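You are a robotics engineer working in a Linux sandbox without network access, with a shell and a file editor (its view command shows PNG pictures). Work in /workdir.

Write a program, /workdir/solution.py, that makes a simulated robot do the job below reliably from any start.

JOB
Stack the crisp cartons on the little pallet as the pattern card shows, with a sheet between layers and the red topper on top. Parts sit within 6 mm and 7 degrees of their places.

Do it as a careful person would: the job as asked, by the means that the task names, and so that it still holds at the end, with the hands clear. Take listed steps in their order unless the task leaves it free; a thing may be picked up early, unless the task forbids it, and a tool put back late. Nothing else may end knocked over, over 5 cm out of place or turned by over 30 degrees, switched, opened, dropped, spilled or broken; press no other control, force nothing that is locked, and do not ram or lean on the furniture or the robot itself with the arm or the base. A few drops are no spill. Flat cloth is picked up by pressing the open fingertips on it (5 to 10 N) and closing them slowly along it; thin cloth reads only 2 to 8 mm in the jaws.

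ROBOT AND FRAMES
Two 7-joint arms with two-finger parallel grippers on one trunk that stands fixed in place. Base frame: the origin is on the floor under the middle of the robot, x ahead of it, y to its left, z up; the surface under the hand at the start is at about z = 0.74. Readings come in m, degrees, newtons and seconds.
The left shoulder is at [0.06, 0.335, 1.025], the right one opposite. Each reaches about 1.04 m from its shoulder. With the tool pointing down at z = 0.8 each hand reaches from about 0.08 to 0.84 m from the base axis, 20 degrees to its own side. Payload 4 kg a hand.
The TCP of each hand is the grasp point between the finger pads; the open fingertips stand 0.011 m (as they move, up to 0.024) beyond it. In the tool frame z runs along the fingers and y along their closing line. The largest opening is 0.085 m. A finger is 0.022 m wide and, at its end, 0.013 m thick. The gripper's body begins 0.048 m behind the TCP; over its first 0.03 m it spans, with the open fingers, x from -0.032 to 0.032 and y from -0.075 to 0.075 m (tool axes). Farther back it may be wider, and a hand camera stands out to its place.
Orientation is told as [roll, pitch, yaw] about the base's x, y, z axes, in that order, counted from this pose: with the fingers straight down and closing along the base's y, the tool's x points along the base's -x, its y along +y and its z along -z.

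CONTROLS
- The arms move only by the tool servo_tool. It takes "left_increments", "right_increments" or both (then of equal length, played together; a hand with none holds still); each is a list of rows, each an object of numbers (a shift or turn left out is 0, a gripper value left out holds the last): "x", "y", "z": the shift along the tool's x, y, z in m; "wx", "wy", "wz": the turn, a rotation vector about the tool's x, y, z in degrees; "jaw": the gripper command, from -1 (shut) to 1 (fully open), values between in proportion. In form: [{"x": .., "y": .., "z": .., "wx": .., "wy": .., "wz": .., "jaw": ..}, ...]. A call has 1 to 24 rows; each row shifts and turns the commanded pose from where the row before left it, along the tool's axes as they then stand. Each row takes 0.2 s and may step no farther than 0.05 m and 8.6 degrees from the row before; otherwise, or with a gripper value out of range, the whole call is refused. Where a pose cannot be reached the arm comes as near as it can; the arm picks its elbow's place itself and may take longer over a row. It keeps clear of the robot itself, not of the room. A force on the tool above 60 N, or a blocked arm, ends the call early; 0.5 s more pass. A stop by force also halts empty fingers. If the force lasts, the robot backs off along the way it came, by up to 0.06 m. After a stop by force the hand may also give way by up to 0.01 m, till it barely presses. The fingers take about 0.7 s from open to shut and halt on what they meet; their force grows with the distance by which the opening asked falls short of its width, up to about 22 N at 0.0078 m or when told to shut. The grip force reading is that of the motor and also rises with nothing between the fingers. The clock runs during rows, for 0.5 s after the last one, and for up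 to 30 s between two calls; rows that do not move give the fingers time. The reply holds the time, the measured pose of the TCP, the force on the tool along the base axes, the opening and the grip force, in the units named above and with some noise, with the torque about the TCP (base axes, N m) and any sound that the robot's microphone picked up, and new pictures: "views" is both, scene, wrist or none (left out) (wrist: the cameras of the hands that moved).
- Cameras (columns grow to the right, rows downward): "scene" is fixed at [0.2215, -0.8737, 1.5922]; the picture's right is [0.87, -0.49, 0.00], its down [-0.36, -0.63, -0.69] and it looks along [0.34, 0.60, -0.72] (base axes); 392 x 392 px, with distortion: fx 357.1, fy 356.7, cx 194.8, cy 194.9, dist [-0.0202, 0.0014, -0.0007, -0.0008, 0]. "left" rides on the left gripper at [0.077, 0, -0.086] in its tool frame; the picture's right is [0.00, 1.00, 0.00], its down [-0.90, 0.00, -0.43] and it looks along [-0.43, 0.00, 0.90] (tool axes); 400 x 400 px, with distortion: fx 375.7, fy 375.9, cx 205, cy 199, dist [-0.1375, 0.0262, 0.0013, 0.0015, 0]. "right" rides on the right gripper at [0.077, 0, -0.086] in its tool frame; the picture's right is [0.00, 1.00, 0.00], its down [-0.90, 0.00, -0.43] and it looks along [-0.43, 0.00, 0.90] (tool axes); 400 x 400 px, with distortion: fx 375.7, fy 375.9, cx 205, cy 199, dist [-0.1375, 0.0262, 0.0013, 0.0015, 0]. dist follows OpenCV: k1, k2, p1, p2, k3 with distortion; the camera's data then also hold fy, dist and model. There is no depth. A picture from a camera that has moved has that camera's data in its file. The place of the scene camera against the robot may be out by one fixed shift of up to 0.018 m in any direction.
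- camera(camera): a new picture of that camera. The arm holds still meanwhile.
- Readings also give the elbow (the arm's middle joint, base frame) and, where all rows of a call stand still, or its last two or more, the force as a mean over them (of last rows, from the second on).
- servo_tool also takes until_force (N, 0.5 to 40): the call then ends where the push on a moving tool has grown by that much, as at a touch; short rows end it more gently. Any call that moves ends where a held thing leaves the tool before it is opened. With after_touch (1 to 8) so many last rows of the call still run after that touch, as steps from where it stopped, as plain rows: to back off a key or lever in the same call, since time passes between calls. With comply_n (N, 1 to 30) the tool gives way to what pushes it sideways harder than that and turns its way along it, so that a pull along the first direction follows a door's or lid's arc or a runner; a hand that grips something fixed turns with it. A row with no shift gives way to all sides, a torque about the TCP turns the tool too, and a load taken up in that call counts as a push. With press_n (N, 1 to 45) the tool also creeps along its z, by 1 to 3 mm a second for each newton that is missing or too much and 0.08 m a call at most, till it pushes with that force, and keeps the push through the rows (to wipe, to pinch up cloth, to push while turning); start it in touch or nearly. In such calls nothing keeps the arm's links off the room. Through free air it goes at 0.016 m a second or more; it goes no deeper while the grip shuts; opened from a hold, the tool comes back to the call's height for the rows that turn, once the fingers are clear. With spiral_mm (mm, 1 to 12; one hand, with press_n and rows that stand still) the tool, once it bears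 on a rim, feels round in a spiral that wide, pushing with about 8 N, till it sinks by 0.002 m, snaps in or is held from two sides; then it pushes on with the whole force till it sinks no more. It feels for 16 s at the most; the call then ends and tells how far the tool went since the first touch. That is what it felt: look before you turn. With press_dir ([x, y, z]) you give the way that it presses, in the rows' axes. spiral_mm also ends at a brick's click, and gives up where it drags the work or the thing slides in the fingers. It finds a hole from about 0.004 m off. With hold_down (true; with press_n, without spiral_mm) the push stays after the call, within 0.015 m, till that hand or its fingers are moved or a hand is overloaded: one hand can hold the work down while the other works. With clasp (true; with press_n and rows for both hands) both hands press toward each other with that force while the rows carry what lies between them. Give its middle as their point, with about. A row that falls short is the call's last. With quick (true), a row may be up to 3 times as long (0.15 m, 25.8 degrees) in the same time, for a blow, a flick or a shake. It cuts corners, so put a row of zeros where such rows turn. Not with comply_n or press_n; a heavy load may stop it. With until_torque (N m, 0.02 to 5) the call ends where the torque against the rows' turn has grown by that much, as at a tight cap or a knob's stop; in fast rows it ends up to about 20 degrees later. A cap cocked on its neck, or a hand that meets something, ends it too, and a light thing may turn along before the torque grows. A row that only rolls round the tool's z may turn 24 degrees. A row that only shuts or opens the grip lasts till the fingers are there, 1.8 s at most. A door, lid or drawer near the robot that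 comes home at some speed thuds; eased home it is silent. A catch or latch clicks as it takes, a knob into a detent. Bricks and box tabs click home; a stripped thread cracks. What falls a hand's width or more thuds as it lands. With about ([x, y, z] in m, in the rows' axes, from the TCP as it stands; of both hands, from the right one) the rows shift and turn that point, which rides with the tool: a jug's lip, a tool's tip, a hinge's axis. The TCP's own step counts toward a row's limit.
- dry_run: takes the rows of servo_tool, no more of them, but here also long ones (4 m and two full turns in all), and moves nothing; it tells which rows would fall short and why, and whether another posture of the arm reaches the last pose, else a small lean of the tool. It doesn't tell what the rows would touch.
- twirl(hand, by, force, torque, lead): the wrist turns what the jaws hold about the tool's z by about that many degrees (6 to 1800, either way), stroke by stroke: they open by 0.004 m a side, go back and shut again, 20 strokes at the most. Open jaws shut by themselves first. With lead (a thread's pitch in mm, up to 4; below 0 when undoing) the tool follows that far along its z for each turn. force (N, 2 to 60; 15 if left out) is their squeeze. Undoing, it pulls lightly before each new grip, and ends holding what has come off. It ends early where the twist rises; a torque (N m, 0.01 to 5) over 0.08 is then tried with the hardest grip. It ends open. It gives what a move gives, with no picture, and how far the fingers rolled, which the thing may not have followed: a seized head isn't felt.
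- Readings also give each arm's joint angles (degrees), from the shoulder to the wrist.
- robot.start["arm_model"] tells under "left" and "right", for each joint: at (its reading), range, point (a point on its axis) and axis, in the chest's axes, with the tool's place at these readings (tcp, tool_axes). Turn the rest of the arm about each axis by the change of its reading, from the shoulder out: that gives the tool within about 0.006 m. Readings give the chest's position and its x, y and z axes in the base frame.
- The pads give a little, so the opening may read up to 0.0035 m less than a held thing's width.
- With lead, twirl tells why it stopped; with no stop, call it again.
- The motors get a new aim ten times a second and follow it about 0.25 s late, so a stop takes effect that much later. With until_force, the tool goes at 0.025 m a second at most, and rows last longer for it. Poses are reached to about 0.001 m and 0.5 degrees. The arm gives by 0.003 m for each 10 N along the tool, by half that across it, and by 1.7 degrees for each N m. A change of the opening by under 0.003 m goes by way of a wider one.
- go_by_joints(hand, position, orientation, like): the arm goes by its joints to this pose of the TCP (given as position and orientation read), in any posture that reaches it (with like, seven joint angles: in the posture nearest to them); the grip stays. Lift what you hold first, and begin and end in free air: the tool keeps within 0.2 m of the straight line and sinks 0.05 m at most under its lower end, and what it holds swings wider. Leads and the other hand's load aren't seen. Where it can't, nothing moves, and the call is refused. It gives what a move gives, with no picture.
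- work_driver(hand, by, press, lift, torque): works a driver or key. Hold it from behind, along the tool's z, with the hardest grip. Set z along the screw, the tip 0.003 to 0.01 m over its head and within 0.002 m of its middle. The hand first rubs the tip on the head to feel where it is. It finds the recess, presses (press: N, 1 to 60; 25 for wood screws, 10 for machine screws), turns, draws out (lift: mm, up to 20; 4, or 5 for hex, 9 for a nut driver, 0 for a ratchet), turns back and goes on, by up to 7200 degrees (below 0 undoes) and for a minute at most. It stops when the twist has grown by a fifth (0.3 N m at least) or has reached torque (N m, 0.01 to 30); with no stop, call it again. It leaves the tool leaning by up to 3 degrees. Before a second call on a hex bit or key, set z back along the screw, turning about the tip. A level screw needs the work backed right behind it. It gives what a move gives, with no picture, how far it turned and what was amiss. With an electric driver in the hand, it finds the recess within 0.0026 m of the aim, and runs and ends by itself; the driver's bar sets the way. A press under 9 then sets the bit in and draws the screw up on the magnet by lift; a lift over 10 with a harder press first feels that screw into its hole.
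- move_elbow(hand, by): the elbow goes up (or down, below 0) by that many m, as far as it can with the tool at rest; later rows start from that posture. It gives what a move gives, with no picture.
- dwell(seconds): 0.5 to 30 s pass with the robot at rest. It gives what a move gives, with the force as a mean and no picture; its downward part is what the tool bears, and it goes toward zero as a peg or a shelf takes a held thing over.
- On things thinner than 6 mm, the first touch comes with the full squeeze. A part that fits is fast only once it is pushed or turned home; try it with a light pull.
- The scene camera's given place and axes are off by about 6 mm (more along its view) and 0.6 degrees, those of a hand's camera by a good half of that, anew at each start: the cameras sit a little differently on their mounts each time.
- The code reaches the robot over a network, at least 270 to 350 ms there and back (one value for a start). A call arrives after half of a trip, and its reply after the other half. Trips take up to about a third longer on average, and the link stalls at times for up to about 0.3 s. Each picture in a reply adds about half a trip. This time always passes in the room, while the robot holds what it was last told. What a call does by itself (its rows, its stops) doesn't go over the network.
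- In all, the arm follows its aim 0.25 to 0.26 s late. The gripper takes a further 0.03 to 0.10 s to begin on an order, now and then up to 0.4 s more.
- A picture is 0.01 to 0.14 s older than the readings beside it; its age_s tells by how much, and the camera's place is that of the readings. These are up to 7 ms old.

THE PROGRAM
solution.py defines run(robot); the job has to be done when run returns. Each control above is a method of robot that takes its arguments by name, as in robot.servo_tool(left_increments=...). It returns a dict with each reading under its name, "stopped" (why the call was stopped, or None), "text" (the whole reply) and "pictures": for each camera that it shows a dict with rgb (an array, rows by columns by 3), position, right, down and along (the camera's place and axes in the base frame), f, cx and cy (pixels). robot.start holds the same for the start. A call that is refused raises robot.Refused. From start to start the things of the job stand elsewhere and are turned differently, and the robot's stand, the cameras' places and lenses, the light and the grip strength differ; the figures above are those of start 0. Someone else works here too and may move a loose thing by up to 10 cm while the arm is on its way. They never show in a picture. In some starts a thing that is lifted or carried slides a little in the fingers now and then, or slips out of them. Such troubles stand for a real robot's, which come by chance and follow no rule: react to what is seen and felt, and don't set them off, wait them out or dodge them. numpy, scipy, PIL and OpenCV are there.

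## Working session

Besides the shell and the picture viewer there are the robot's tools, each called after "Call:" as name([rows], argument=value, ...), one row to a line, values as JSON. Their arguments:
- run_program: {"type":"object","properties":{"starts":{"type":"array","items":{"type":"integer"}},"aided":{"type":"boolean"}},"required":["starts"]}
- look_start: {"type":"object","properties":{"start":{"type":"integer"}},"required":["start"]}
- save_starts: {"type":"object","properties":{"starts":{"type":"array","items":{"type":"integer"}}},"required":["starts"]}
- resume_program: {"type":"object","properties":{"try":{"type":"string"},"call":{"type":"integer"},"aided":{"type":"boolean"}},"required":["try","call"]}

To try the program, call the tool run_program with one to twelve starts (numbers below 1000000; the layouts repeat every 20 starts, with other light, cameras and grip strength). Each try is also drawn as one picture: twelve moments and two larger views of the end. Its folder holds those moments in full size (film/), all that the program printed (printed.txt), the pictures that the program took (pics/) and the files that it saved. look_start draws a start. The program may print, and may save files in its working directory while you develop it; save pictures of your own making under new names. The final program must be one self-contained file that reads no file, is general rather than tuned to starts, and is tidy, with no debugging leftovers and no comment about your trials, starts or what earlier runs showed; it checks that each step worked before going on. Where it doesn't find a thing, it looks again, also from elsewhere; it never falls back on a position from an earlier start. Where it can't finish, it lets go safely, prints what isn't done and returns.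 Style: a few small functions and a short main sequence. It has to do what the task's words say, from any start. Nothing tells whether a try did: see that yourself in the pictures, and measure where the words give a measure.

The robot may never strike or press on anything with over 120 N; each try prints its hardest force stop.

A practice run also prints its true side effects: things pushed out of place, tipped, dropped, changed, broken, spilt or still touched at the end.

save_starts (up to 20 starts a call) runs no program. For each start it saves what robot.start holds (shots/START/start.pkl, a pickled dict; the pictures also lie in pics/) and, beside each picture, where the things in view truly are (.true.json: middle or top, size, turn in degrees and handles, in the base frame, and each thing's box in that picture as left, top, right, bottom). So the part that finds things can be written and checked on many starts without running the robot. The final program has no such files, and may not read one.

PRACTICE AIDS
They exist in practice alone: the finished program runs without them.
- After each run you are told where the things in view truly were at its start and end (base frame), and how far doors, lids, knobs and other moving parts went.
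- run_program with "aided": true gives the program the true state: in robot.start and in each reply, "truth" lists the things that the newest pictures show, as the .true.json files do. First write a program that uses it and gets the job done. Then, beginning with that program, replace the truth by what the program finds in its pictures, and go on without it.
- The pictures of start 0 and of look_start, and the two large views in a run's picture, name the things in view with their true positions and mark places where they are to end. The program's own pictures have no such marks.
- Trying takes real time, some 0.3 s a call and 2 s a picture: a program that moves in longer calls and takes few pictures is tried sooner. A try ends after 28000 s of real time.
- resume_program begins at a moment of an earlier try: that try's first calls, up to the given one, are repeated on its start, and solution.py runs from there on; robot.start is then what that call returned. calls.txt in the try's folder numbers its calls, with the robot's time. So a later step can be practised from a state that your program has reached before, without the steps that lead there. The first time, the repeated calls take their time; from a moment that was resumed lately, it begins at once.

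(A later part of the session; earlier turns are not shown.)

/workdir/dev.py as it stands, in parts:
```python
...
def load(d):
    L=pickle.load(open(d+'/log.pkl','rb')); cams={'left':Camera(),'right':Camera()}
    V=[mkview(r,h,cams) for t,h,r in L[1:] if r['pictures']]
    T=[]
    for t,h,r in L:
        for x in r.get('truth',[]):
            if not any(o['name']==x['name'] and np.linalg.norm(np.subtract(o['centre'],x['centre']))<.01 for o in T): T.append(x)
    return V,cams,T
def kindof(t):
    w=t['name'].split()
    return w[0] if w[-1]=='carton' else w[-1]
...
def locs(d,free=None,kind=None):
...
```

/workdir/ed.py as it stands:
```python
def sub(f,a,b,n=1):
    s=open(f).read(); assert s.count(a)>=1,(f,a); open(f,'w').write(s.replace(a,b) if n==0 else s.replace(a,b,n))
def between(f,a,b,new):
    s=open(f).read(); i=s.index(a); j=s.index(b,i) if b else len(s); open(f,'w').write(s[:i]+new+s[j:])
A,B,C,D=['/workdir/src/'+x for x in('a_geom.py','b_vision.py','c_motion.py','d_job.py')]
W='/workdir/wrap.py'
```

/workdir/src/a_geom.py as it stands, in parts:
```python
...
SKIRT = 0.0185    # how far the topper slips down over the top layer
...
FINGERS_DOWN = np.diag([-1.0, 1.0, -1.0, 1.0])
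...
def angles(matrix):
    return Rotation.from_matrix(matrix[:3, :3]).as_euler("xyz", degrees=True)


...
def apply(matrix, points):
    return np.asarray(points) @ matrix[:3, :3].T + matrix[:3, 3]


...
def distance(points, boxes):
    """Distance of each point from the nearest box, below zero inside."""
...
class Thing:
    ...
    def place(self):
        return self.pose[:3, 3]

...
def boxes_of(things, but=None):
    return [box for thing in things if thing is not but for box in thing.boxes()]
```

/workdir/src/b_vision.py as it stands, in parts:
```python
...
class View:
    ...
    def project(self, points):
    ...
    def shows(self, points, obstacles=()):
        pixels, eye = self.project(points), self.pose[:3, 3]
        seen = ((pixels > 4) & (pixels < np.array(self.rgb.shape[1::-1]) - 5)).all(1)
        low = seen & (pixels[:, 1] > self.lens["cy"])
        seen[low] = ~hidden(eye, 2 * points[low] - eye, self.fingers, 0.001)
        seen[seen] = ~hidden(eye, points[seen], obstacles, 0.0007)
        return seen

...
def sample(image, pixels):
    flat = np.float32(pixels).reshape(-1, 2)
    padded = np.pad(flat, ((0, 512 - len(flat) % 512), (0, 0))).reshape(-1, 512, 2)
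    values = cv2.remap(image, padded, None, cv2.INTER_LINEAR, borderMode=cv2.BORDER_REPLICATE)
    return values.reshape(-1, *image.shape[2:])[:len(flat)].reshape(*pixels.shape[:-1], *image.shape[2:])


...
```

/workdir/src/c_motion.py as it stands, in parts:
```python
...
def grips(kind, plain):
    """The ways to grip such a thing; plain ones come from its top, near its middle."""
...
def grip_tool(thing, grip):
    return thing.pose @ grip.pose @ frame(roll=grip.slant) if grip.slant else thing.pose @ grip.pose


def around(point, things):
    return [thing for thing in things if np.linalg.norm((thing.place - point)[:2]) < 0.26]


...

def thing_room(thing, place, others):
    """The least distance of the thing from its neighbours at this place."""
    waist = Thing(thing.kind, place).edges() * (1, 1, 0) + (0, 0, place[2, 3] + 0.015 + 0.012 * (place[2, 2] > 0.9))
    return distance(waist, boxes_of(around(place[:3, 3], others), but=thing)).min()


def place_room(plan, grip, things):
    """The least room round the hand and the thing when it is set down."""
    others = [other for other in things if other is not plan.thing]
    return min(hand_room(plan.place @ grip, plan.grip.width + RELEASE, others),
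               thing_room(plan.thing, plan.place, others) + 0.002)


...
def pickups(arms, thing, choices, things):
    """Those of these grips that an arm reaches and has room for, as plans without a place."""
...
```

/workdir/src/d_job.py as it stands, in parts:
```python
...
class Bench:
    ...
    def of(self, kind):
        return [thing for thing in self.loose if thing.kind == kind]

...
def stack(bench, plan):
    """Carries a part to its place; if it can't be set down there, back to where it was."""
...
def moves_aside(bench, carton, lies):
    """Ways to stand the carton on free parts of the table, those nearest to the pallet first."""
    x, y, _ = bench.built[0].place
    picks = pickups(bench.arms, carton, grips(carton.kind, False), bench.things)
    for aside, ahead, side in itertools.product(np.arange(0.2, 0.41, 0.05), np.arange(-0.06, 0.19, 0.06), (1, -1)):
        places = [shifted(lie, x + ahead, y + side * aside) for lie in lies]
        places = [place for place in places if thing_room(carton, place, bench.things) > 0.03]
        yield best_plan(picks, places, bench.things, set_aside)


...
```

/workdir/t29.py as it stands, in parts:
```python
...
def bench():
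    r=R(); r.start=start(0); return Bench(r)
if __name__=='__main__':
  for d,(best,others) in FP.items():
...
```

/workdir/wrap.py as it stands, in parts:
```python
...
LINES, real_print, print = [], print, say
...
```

```bash
cd /workdir; for s in 704; do echo == $s; sed -n '8,60p' runs/016_start$s/full.txt | cut -c1-230; done; for s in 709 714 703; do echo == $s; sed -n '/LEVEL done orange/,$p' runs/016_start$s/full.txt | cut -c1-200 | sed 's/ g[0-9].*b[0-9,/-]* / ... /' | head -32; done
```

```text
== 704
[41 164s]    locate orange resting 1.00 moved [ 0.7 -0.1  0. ] [0.  0.  0.1] err [ 0.4 -0.6  0.   0.1  0. ]
[49 176s]    locate orange gripped 1.00 moved [ 0.4 -0.4 -2.1] [-0.   0.1  0. ] err [ 0.3 -0.1 -2.1  0.3  0. ]
[49 176s]    sits orange True err [ 0.1 -0.7  0.   0.3  0. ]
[49 176s]    held 0.049 9.9
[49 176s]   !! test drop in row 8
[51 181s]    follow orange 0.16 moved [-11.8   3.    9.7] [ 0.  37.8  0. ] err [ 32.8 -90.6  85.7   3.1  47. ]
[60 202s]    locate orange resting 0.20 moved [12.  3.  0.] [  0.    0.  -15.9] err [ 25.1 112.4 -45.   -1.9  47. ]
[60 202s] Looking again: the orange part isn't where it was set down
[86 272s] update: missing {} o564,23,773/97 o299,27,773/91 o378,-356,773/101 g567,203,773/106 g481,16,773/89 g285,-503,772/78 g279,201,773/91 b366,204,773/98 b381,12,773/98 b378,-484,773/92 b281,-351,773/108 s575,-140,825/90T89 s5
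[86 272s] planned in 117 s
[86 272s] pick orange right cost 0.0 [ 378.4 -356.2  773. ] -> [ 424.9 -131.8  805. ] stack grip 0.0 0 [  0.    0.  101.9] [  0.   0. -90.] 0.0744
[89 312s]    locate orange resting 1.00 moved [0.2 0.  0. ] [ 0.   0.  -0.1] err [ 0.3  1.   0.  -0.2  0. ]
[98 325s]    locate orange gripped 1.00 moved [ 0.7 -0.4 -2.1] [0.  0.1 0. ] err [ 0.3  1.7 -2.1 -0.1  0. ]
[98 325s]    sits orange True err [ 0.   0.9  0.  -0.1  0. ]
[98 325s]    held 0.0484 9.8
[101 334s]    follow orange 0.99 moved [-1.9  0.8  0.1] [-0.   0.2  0. ] err [ 1.1  1.5  0.3 -0.1  0. ]
[108 347s]    follow orange 0.99 moved [ 0.1  0.7 -0.1] [ 0. -0. -0.] err [ 0.2  1.1 -0.5  0.4  1. ]
[114 357s]    locate orange resting 1.00 moved [0.4 0.3 0. ] [ 0.   0.  -0.1] err [ 0.2  0.7  0.  -0.   0. ]
[114 357s] planned in 3 s
[114 357s] pick orange right cost 5.7 [423.8  56.8 819.3] -> [ 430.1 -359.4  773. ] set_aside grip 2.0 0 [ 46.3  -5.  -86.1] [  0.   0. 180.] 0.0664
[116 364s]    locate orange resting 0.89 moved [-2.4 -1.4  1.8] [-0.1 -0.5 -0.5] err [-1.6  1.   1.3  0.1 47. ]
[123 375s]    sits orange True err [-1.2  1.   1.7  0.4 47. ]
[123 375s]    held 0.0492 9.5
[132 396s]    locate orange resting 0.54 moved [11.1 -6.6  0. ] [ 0.   0.  -7.9] err [ -4.    4.2 -14.   -1.9  17. ]
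[132 396s] Looking again: the orange part isn't where it was set down
[157 462s] update: missing {} o564,23,773/97 o299,26,773/91 o425,-132,805/-90 g567,203,773/106 g482,15,773/89 g285,-502,772/78 g279,201,773/91 b366,204,773/98 b381,12,773/98 b378,-483,773/92 b281,-351,773/108 s575,-140,825/89T89 s
[157 462s] planned in 2 s
[157 462s] pick orange right cost 1.1 [ 422.9 -356.   786.8] -> [ 430.1 -359.4  773. ] set_aside grip 0.0 0 [  0.   16.8 174. ] [  0.   0. 180.] 0.0744
[160 501s]    locate orange resting 1.00 moved [-0.6  0.   0.2] [-0.  -0.  -0.2] err [-0.6  1.1 -0.2 -0.2 17. ]
[167 512s]    sits orange True err [-0.6  0.5 -0.3 -0.2 16. ]
[167 512s]    held 0.0487 10.3
[175 528s]    locate orange resting 0.51 moved [ 3.1 -4.5  0. ] [ 0.  0. -6.] err [ 11.2  -3.9 -14.   -4.   16. ]
[175 528s] Looking again: the orange part isn't where it was set down
[200 594s] update: missing {} o564,23,773/97 o299,26,773/91 o425,-132,805/-90 g567,203,773/106 g482,15,773/89 g285,-502,772/78 g279,201,773/91 b366,204,773/98 b381,12,773/98 b377,-484,773/92 b281,-351,773/108 s574,-140,825/89T89 s
[200 594s] planned in 4 s
[200 594s] pick orange right cost 1.0 [ 421.8 -359.4  786.5] -> [ 430.1 -359.4  773. ] set_aside grip 0.0 0 [  0.9  16.3 178.1] [  0.   0. 180.] 0.0744
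[203 634s]    locate orange resting 1.00 moved [-0.2  0.2  0.1] [-0.   0.  -0.1] err [-0.4  0.8 -0.5 -0.  16. ]
[212 647s]    sits orange True err [-0.4  0.3  0.5  0.8 16. ]
[212 647s]    held 0.0493 9.8
[220 662s]    locate orange resting 0.50 moved [ 2.9 -2.2  0. ] [ 0.   0.  -4.4] err [ 10.9  -2.6 -14.   -3.4  16. ]
[220 662s] Looking again: the orange part isn't where it was set down
[245 727s] update: missing {} o564,23,773/97 o299,26,773/91 o425,-132,805/-90 g567,203,773/106 g482,16,773/89 g285,-502,772/78 g279,201,773/91 b366,204,773/98 b381,12,773/98 b377,-483,773/92 b281,-351,773/108 s575,-140,825/90T89 s
[245 727s] planned in 1 s
[245 727s] pick orange right cost 1.0 [ 421.9 -358.3  786.5] -> [ 430.1 -359.4  773. ] set_aside grip 0.0 0 [  1.2  16.1 179. ] [  0.   0. 180.] 0.0744
[248 766s]    locate orange resting 1.00 moved [-0.2  0.2  0.1] [-0.   0.  -0.2] err [-0.3  0.9 -0.5 -0.2 16. ]
[254 776s]    sits orange True err [-0.3  0.1  0.5 -0.3 16. ]
[254 776s]    held 0.0487 9.9
[262 791s]    locate orange resting 0.46 moved [-15.8   1.2   0. ] [ 0.   0.  -6.1] err [ -5.8  -1.2 -13.   -3.1  16. ]
[262 791s] Looking again: the orange part isn't where it was set down
[287 857s] update: missing {} o564,23,773/97 o299,27,773/91 o425,-132,805/-90 g567,203,773/106 g482,16,773/89 g285,-502,772/78 g279,201,773/91 b366,205,773/98 b381,12,773/98 b378,-483,773/92 b281,-351,773/108 s575,-140,825/89T89 s
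[287 857s] planned in 2 s
[287 857s] pick orange right cost 0.9 [ 420.2 -356.5  785.9] -> [ 430.1 -359.4  773. ] set_aside grip 0.0 0 [  0.7  15.6 176.9] [  0.   0. 180.] 0.0744
[290 898s]    locate orange resting 1.00 moved [-0.4  0.3  0.1] [-0.   0.  -0.2] err [-0.2  0.9 -0.1 -0.3 16. ]
== 709
[189 496s] LEVEL done orange [array([1.4, 0.3, 0. , 1.1, 0. ]), array([0.7, 0.7, 0. , 0.1, 0. ]), array([1.2, 1.1, 0. , 0.6, 0. ]), array([1.1, 0.5, 0. , 0.9, 0. ])] real 746
[189 496s] planned in 1 s
[189 496s] pick sheet right cost 7.3 [ 565.5 -130.7  825. ] -> [ 420.6 -124.1  878.9] lay_sheet grip 0.0 0 [  0.    0.  -89.8] [ -65.     0.  -179.8] 0.028
[191 505s]    locate sheet resting 1.00 moved [1.1 0.  0.8] [ 0.  -0.1 -0. ] err [ 1.2  0.4  0.   0.1 90. ]
[200 518s]    sits sheet True err [ 0.4  0.4  0.  -0.  90. ]
[200 518s]    held 0.0026 30.6
[200 518s]   !! test drop in row 3
[212 548s]    locate sheet resting 0.75 moved [25.5 -0.7  0. ] [0.  0.  0.4] err [-177.8   26.    -9.5    0.6   64. ]
[216 563s]    locate sheet resting 0.73 moved [ 0.1 -0.2  0. ] [0.  0.  0.1] err [-177.7   26.1   -9.5    0.7   64. ]
[216 563s] LEVEL done sheet [array([-177.7,   26.1,   -9.5,    0.7,   64. ])] real 816
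[216 563s] Not done: development stop
== 714
[233 579s] LEVEL done orange [array([-0.6,  0.6,  0. ,  0. ,  0. ]), array([-0. ,  0.5,  0. ,  0.3,  0. ]), array([-0.9,  0.7,  0. ,  0. ,  0. ]), array([-0.8,  0.8,  0. ,  0. ,  0. ])] real 852
[233 579s] planned in 1 s
[233 579s] pick sheet right cost 7.4 [ 564.6 -229.   825. ] -> [ 419.6 -223.8  878.9] lay_sheet grip 0.0 0 [  0.    0.  -90.1] [-65.   0. 180.] 0.028
[235 588s]    locate sheet resting 1.00 moved [ 0.1  0.  -0. ] [0.  0.1 0. ] err [-0.4  1.1  0.  -0.  90. ]
[244 600s]    sits sheet True err [-0.4  1.1  0.   0.1 90. ]
[244 600s]    held 0.0029 16.6
[244 600s]   !! test drop in row 4
[245 602s]   !! right None thud [0.5499, -0.2493, 1.0897] 0.0249
[258 630s]    locate sheet resting 0.48 moved [40.1  0.2  0. ] [ 0.  0. -0.] err [-88.6  48.    7.5  -0.  139. ]
[258 630s] Looking again: the sheet isn't on the stack
[283 695s] update: missing {} ... s624,-188,825/89T89 t563,-481,740/90 s
[283 695s] planned in 46 s
[283 695s] Looking again: no way was found to bring a sheet part
[309 793s] update: missing {} ... s624,-188,825/89T89 t563,-481,740/90 s
[309 793s] planned in 14 s
[309 793s] Looking again: no way was found to bring a sheet part
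[335 877s] update: missing {} ... s624,-188,825/89T89 t564,-481,740/90 s
[335 877s] planned in 20 s
[335 877s] Looking again: no way was found to bring a sheet part
[361 966s] update: missing {} ... s624,-189,825/89T89 t564,-481,740/90 s
[361 966s] planned in 18 s
[361 966s] Looking again: no way was found to bring a sheet part
[361 966s] Not done: development cap
== 703
[196 494s] LEVEL done orange [array([-0.7, -0.4,  0. ,  0. ,  0. ]), array([-0.7, -1. ,  0. ,  0. ,  0. ]), array([-0.2, -0.6,  0. ,  0.2,  0. ]), array([-0.9, -1.1,  0. , -0. ,  0. ])] real 739
[196 494s] planned in 1 s
[196 494s] pick sheet right cost 7.4 [ 564.5 -230.6  825. ] -> [ 419.4 -225.2  878.9] lay_sheet grip 0.0 0 [  0.    0.  -89.9] [ -65.     0.  -179.9] 0.028
[198 503s]    locate sheet resting 0.77 moved [-0.1  0.  -0.2] [ 0.  -0.1 -0. ] err [-0.7 -0.7  0.  -0.1 90. ]
[206 515s]    sits sheet True err [-0.1 -0.6  0.  -0.2 90. ]
[206 515s]    held 0.0028 19.3
[206 515s]   !! test drop in row 4
[220 545s]    locate sheet resting 0.63 moved [23.8 28.   0. ] [ 0.   0.  -0.1] err [-123.7   19.1   24.5   -0.   121. ]
[233 572s]    locate sheet resting 0.65 moved [-0.1  0.4  0. ] [0.  0.  0.1] err [-124.1   19.    24.5    0.1  121. ]
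[246 599s]    locate sheet resting 0.57 moved [-0.3 -0.3  0. ] [0.  0.  0.5] err [-123.7   18.7   24.5    0.6  121. ]
[246 599s] Looking again: the sheet isn't on the stack
[271 666s] update: missing {} ... s380,-211,839/90 s624,-190,825/89T89 t5
[285 701s]    locate sheet resting 0.49 moved [ -0.6 -38.7   0. ] [ 0.   0.  -0.5] err [-95.5  19.2  24.5  -0.3 121. ]
[285 701s] Looking again: the sheet isn't on the stack
[310 768s] update: missing {} ... s624,-189,825/89T89 t562,-491,740/89 s5
[310 768s] planned in 21 s
[310 768s] pick sheet right cost 9.9 [ 513.9 -231.2  815.7] -> [ 419.4 -225.2  878.9] lay_sheet grip 0.0 0 [ 30.4  -0.2 -89.5] [ -65.     0.  -179.9] 0.015
[313 808s]    locate sheet resting 0.97 moved [ 0.8  0.5 -1.3] [-0.2 -0.  -0.1] err [ -2.7  -0.8   0.7  -0.1 121. ]
[322 821s]    sits sheet True err [ -0.4  -0.8   0.9  -0.1 121. ]
[322 821s]    held 0.0031 18.7
[336 852s]    locate sheet resting 0.90 moved [-0.9 -0.1  0. ] [ 0.   0.  -0.2] err [-0.5 -1.4  0.5 -0.1  0. ]
[348 878s]    locate sheet resting 0.91 moved [23.5 -0.5  0. ] [ 0.   0.  -0.2] err [-0.9 -1.   0.5 -0.3  0. ]
[352 893s]    locate sheet resting 0.88 moved [0.2 0.  0. ] [0.  0.  0.2] err [-0.9 -0.8  0.5 -0.1  0. ]
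[352 893s] LEVEL done sheet [array([-0.9, -0.8,  0.5, -0.1,  0. ])] real 1227
[352 893s] Not done: development stop
```

```bash
cd /workdir && cat > e6.py <<'EOF'
from ed import *
between(C,'def thing_room(','def place_room','''def thing_room(thing, place, things):
    """The least distance of the thing, at this place, from what stands beside it."""
    edges = Thing(thing.kind, place).edges()
    floor = edges[:, 2].min() + SKIRT * (thing.kind == "topper") + 0.005
    beside = [other for other in around(place[:3, 3], things) if other.edges()[:, 2].max() > floor]
    return distance(edges, boxes_of(beside, but=thing)).min()


''')
sub(D,"bench.things) > 0.03]","bench.things) > 0.025]")
EOF
python3 e6.py; cat > t31.py <<'EOF'
from t29 import *
def state(d,i=-1):
    S=[k for n,name,k,r in pickle.load(open(d+'/log.pkl','rb')) if name=='state'][i]
    b=bench(); b.built=[Thing(*x) for x in S['built']]; b.loose=[Thing(*x) for x in S['loose']]; b.level=S['level']; return b
if __name__=='__main__':
  b=state('runs/016_start714'); f=b.of('sheet')[-1]; print(f.place,angles(f.pose),b.built[0].place,f.edges().max(0),f.edges().min(0))
  for arms in ([b.right],[b.left]):
    P=pickups(arms,f,grips('sheet',False),b.things)
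    print(len(P),[(round(p.cost,1),p.grip.slant,angles(grip_tool(f,p.grip)@FINGERS_DOWN).round()) for p in sorted(P,key=lambda p:p.cost)[:6]])
EOF
python3 t31.py; cat > t32.py <<'EOF'
from dev import *
for d in sorted(glob.glob('runs/016*')+glob.glob('runs/013*')):
    out=[]
    for n,k,V in locs(d,'resting','sheet'):
        if k['n']!=2: continue
        th=Thing('sheet',k['after']); T=[t for t in V[-1].reply['truth'] if kindof(t)=='sheet' and abs(t['centre'][2]-th.place[2])<.004 and t['tilt']<5]
        P=apply(th.pose,np.stack(np.meshgrid(np.linspace(-.06,.06,46),np.linspace(-.06,.06,12),0,indexing='ij'),-1)[:,:,0])
        r=[]
        for v in V:
            s=np.log(sample(v.rgb,v.project(P))+10); ok=v.shows(P.reshape(-1,3)).mean()
            r.append('%.3f'%np.linalg.norm(np.diff(s,axis=0),axis=-1).mean()+('' if ok==1 else '!'))
        out.append(('' if T else 'FALSE ')+'%.2f:'%k['share']+'/'.join(r))
    print(d[-3:],'  '.join(out[:1]+out[2:][-3:]))
EOF
python3 t32.py; grep -B8 -A3 "gripped as meant" runs/016_start700/full.txt | cut -c1-170
```

```text
[ 0.49 -0.24  0.77] [ 0.91 -7.44 -0.12] [ 0.42 -0.21  0.77] [ 0.57 -0.16  0.78] [ 0.41 -0.32  0.76]
0 []
0 []
508 0.93:0.014/0.018  0.91:0.014/0.017  0.86:0.015/0.016  0.87:0.015/0.017
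513 0.98:0.014/0.017  0.85:0.016/0.018
515 0.98:0.013/0.015  0.98:0.013/0.016  0.99:0.014/0.015  0.99:0.014/0.016
517 0.98:0.013/0.016  0.90:0.013/0.015  0.91:0.014/0.015  0.87:0.015/0.016
519 0.98:0.013/0.017  0.96:0.013/0.016  0.92:0.014/0.015  0.98:0.015/0.016
520 0.97:0.013/0.017  0.99:0.013/0.016  0.98:0.015/0.015  0.96:0.015/0.016
523 0.96:0.012/0.015  0.90:0.012/0.014  0.95:0.012/0.013  0.93:0.013/0.014
530 0.98:0.014/0.016  0.94:0.013/0.016  0.91:0.014/0.015  0.96:0.015/0.016
552 0.94:0.014/0.019  0.97:0.014/0.018  0.96:0.014/0.018  1.00:0.016/0.019
578 0.99:0.014/0.016  1.00:0.013/0.016  0.99:0.014/0.016  1.00:0.015/0.016
584 0.93:0.014/0.017  0.94:0.014/0.017  1.00:0.016/0.015  1.00:0.016/0.016
591 0.98:0.012/0.016  0.97:0.013/0.015  0.98:0.014/0.014  0.96:0.015/0.015
700 0.94:0.013/0.014  0.97:0.014/0.014
702 FALSE 0.57:0.260/0.253  0.94:0.014/0.014  0.91:0.015/0.015
703 FALSE 0.63:0.187/0.177  0.90:0.012/0.014  0.91:0.013/0.013  0.88:0.013/0.014
704 
709 FALSE 0.75:0.248/0.251
711 FALSE 0.56:0.234/0.231  0.96:0.013/0.013  0.95:0.013/0.014
714 FALSE 0.48:0.220/0.183
719 FALSE 0.69:0.258/0.271
[124 354s]    follow orange 0.99 moved [ 0.2  0.1 -0.2] [0.  0.4 0. ] err [ 0.  -0.5  0.1 -0.3  1. ]
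[133 374s]    follow orange 0.97 moved [1.3 1.1 0.1] [ 0.  -0.3  0. ] err [ 0.8  1.4 -0.5 -0.1  0. ]
[141 387s]    locate orange resting 0.97 moved [ 0.5 -0.5  0. ] [ 0.   0.  -0.3] err [ 0.8 -1.   0.  -0.4  0. ]
[141 387s] planned in 2 s
[141 387s] pick orange right cost 1.8 [ 485.8 -340.9  773. ] -> [ 414.8 -186.8  805. ] stack grip 0.0 0 [ 0.   0.  91.1] [  0.    0.  -90.1] 0.0664
[145 402s]    locate orange resting 1.00 moved [ 0.4 -0.1  0. ] [0.  0.  0.1] err [-0.1  0.5  0.   0.2  0. ]
[154 415s]    locate orange gripped 1.00 moved [-29.    0.3  -0.7] [-0.  -1.1 -0. ] err [-0.1  1.4 -0.7 -0.4  0. ]
[154 415s]    sits orange False err [-0.6 30.4  0.  -0.4  0. ]
[156 418s] Looking again: the orange part wasn't gripped as meant
[182 487s] update: missing {} o543,159,773/91 o486,-359,773/91 o524,-131,805/89 o441,-104,805/0 g638,195,773/91 g561,20,773/94 g396,205,772/79 g371,-509,773/87 b474,169,7
[182 487s] planned in 2 s
[182 487s] pick orange left cost 2.0 [543.1 159.3 773. ] -> [ 414.8 -186.8  805. ] stack grip 0.0 0 [ 0.   0.  91.8] [ 0.   0.  89.9] 0.0574
```

```bash
cd /workdir && ls && wc -l src/*.py && cat src/a_geom.py
```

```text
an1.py
build.py
dev.py
e1.py
e2.py
e3.py
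e4.py
e5.py
e6.py
ed.py
fallen.pkl
fit1.pkl
mont.py
mv.py
pics
runs
shots
solution.py
src
src_011
src_013
src_015
src_old
start0
t1.py
t10.py
t11.py
t12.py
t13.py
t14.py
t15.py
t16.py
t17.py
t18.py
t19.py
t2.py
t20.py
t21.py
t22.py
t23.py
t24.py
t25.py
t26.py
t27.py
t28.py
t29.py
t3.py
t30.py
t31.py
t32.py
t4.py
t5.py
t6.py
t7.py
t8.py
t9.py
tr.py
v
wrap.py
  185 src/a_geom.py
  421 src/b_vision.py
  267 src/c_motion.py
  508 src/d_job.py
 1381 total
"""Stack the crisp cartons on the pallet as the pattern card shows.

Everything is found with the hand cameras: colours give rough places, and a fit of each thing's
edges gives exact ones (and the error of the cameras' mounts). Lengths are in m, angles in degrees.
"""
import itertools
from collections import namedtuple
from contextlib import suppress
from functools import lru_cache, partial

import cv2
import numpy as np
from scipy import ndimage
from scipy.optimize import differential_evolution, linear_sum_assignment
from scipy.spatial.transform import Rotation

TABLE = 0.74
CARTON = np.array([0.1036, 0.0494, 0.066])
SHEET = np.array([0.158, 0.158, 0.003])
PALLET_HEIGHT = 0.032
RACK_HEIGHT = 0.04
TOPPER_PLATE = 0.0203
TOPPER_HEIGHT = 0.071
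SKIRT = 0.0185    # how far the topper slips down over the top layer

# The pattern card: pinwheels of four, bottom to top; the middle one is mirrored.
LAYERS = (("orange", 1), ("green", -1), ("blue", 1))
COLOURS = tuple(colour for colour, _ in LAYERS)
PINWHEEL = (0.0275, 0.0548)

# Boxes (middle, size) in each thing's own frame.
SHAPES = {colour: [((0, 0, 0), CARTON)] for colour in COLOURS}
SHAPES["sheet"] = [((0, 0, 0), SHEET)]
SHAPES["pallet"] = [((0, 0.0355 * i, 0), (0.170, 0.028, 0)) for i in range(-2, 3)]
SHAPES["rack"] = [((0, y, RACK_HEIGHT / 2), (0.16, 0.006, RACK_HEIGHT)) for y in (-0.035, -0.025, 0.025, 0.035)]
SHAPES["topper"] = [((0, 0, TOPPER_PLATE / 2), (0.172, 0.172, TOPPER_PLATE)),
                    ((0, 0, (TOPPER_HEIGHT + TOPPER_PLATE) / 2),
                     (0.140, 0.014, TOPPER_HEIGHT - TOPPER_PLATE))]

FINGERS_DOWN = np.diag([-1.0, 1.0, -1.0, 1.0])


# ---------------------------------------------------------------- geometry

def frame(x=0.0, y=0.0, z=0.0, roll=0.0, pitch=0.0, yaw=0.0):
    matrix = np.eye(4)
    matrix[:3, :3] = Rotation.from_euler("xyz", [roll, pitch, yaw], degrees=True).as_matrix()
    matrix[:3, 3] = x, y, z
    return matrix


def angles(matrix):
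    return Rotation.from_matrix(matrix[:3, :3]).as_euler("xyz", degrees=True)


def inv(matrix):
    return np.linalg.inv(matrix)


def apply(matrix, points):
    return np.asarray(points) @ matrix[:3, :3].T + matrix[:3, 3]


def nudged(matrix, twist):
    """The frame after a shift and a turn (radians) along its own axes."""
    step = frame(*twist[:3])
    step[:3, :3] = Rotation.from_rotvec(twist[3:]).as_matrix()
    return matrix @ step


def shifted(matrix, x=0.0, y=0.0, z=0.0):
    return frame(x, y, z) @ matrix


def backed(tool, way):
    return tool @ frame(z=-way)


def boxes_at(pose, shape):
    """Boxes as (frame, half size)."""
    boxes = []
    for middle, size in shape:
        at = pose.copy()
        at[:3, 3] = apply(pose, middle)
        boxes.append((at, np.array(size) / 2))
    return boxes


def box_edges(shape, spacing):
    """Short pieces of all edges of these boxes: middles, spans and the ways their faces look."""
    middles, spans, faces = [], [], []
    for middle, size in shape:
        for axis in np.flatnonzero(size):
            count = int(np.ceil(size[axis] / spacing))
            steps = [np.unique([-side / 2, side / 2]) for side in size]
            steps[axis] = ((np.arange(count) + 0.5) / count - 0.5) * size[axis]
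            for point in itertools.product(*steps):
                middles.append(np.add(middle, point))
                spans.append(np.eye(3)[axis] * size[axis] / count)
                faces.append(np.where(np.less(point, 0), -1, 1) * (np.arange(3) != axis))
    return np.array(middles), np.array(spans), np.array(faces)


def box_faces(size, spacing):
    """Patches of a box's faces: their middles, and their outward normals times their areas."""
    middles, areas = [], []
    for axis, side in itertools.product(range(3), (-1, 1)):
        counts = np.where(np.arange(3) == axis, 1, np.ceil(np.divide(size, spacing)))
        steps = [((np.arange(count) + 0.5) / count - 0.5) * length for count, length in zip(counts, size)]
        steps[axis] = [side * size[axis] / 2]
        middles += itertools.product(*steps)
        areas += [side * np.eye(3)[axis] * np.prod(size / counts) / size[axis]] * int(counts.prod())
    return np.array(middles), np.array(areas)


def distance(points, boxes):
    """Distance of each point from the nearest box, below zero inside."""
    nearest = np.full(np.shape(points)[:-1], 1.0)
    for at, half in boxes:
        out = np.abs((points - at[:3, 3]) @ at[:3, :3]) - half
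        gap = np.linalg.norm(np.maximum(out, 0), axis=-1) + np.minimum(out.max(-1), 0)
        nearest = np.minimum(nearest, gap)
    return nearest


def hidden(eye, points, boxes, grow):
    """Which points lie behind one of the boxes, seen from the eye."""
    result = np.zeros(len(points), bool)
    rays = points - eye
    end = 1 - 4 * max(grow, 0) / np.linalg.norm(rays, axis=1)
    for at, half in boxes:
        start = ((eye - at[:3, 3]) @ at[:3, :3])[:, None]
        rate = at[:3, :3].T @ rays.T + 1e-12
        reach = np.maximum(half + grow, 0)[:, None]
        one, other = (-reach - start) / rate, (reach - start) / rate
        enter, leave = np.minimum(one, other).max(0), np.maximum(one, other).min(0)
        result |= (enter < leave) & (enter < end) & (leave > 0)
    return result


def fingertip(opening):
    """How far the fingertips stand beyond the TCP."""
    return np.sqrt(0.0575 ** 2 - (opening / 2 - 0.0055) ** 2) - 0.033


def finger_shape(opening):
    tip, shape = fingertip(opening), []
    for side in (-1, 1):
        shape += [((0, side * (opening / 2 + 0.0065), tip - 0.019), (0.022, 0.013, 0.038)),
                  ((0, side * (opening / 2 + 0.018), tip - 0.067), (0.038, 0.032, 0.054))]
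    return shape


def hand_shape(opening):
    return finger_shape(opening) + [
        ((0, 0, -0.095), (0.076, 0.130, 0.070)),        # gripper body
        ((0, 0, -0.240), (0.096, 0.096, 0.240)),        # wrist
        ((0.072, 0, -0.096), (0.064, 0.036, 0.048)),    # camera
        ((0.060, 0, -0.152), (0.040, 0.096, 0.036)),    # housing above the camera
        ((-0.048, 0, -0.100), (0.024, 0.030, 0.040))]   # plug


EDGES = {kind: box_edges(shape, 0.012) for kind, shape in SHAPES.items()}


class Thing:
    def __init__(self, kind, pose):
        self.kind, self.pose = kind, pose
        self.shape = SHAPES[kind]
        self.tried = []    # the grips that have been tried on it

    @property
    def place(self):
        return self.pose[:3, 3]

    def boxes(self):
        return boxes_at(self.pose, self.shape)

    def edges(self):
        return apply(self.pose, EDGES[self.kind][0])


def boxes_of(things, but=None):
    return [box for thing in things if thing is not but for box in thing.boxes()]
```

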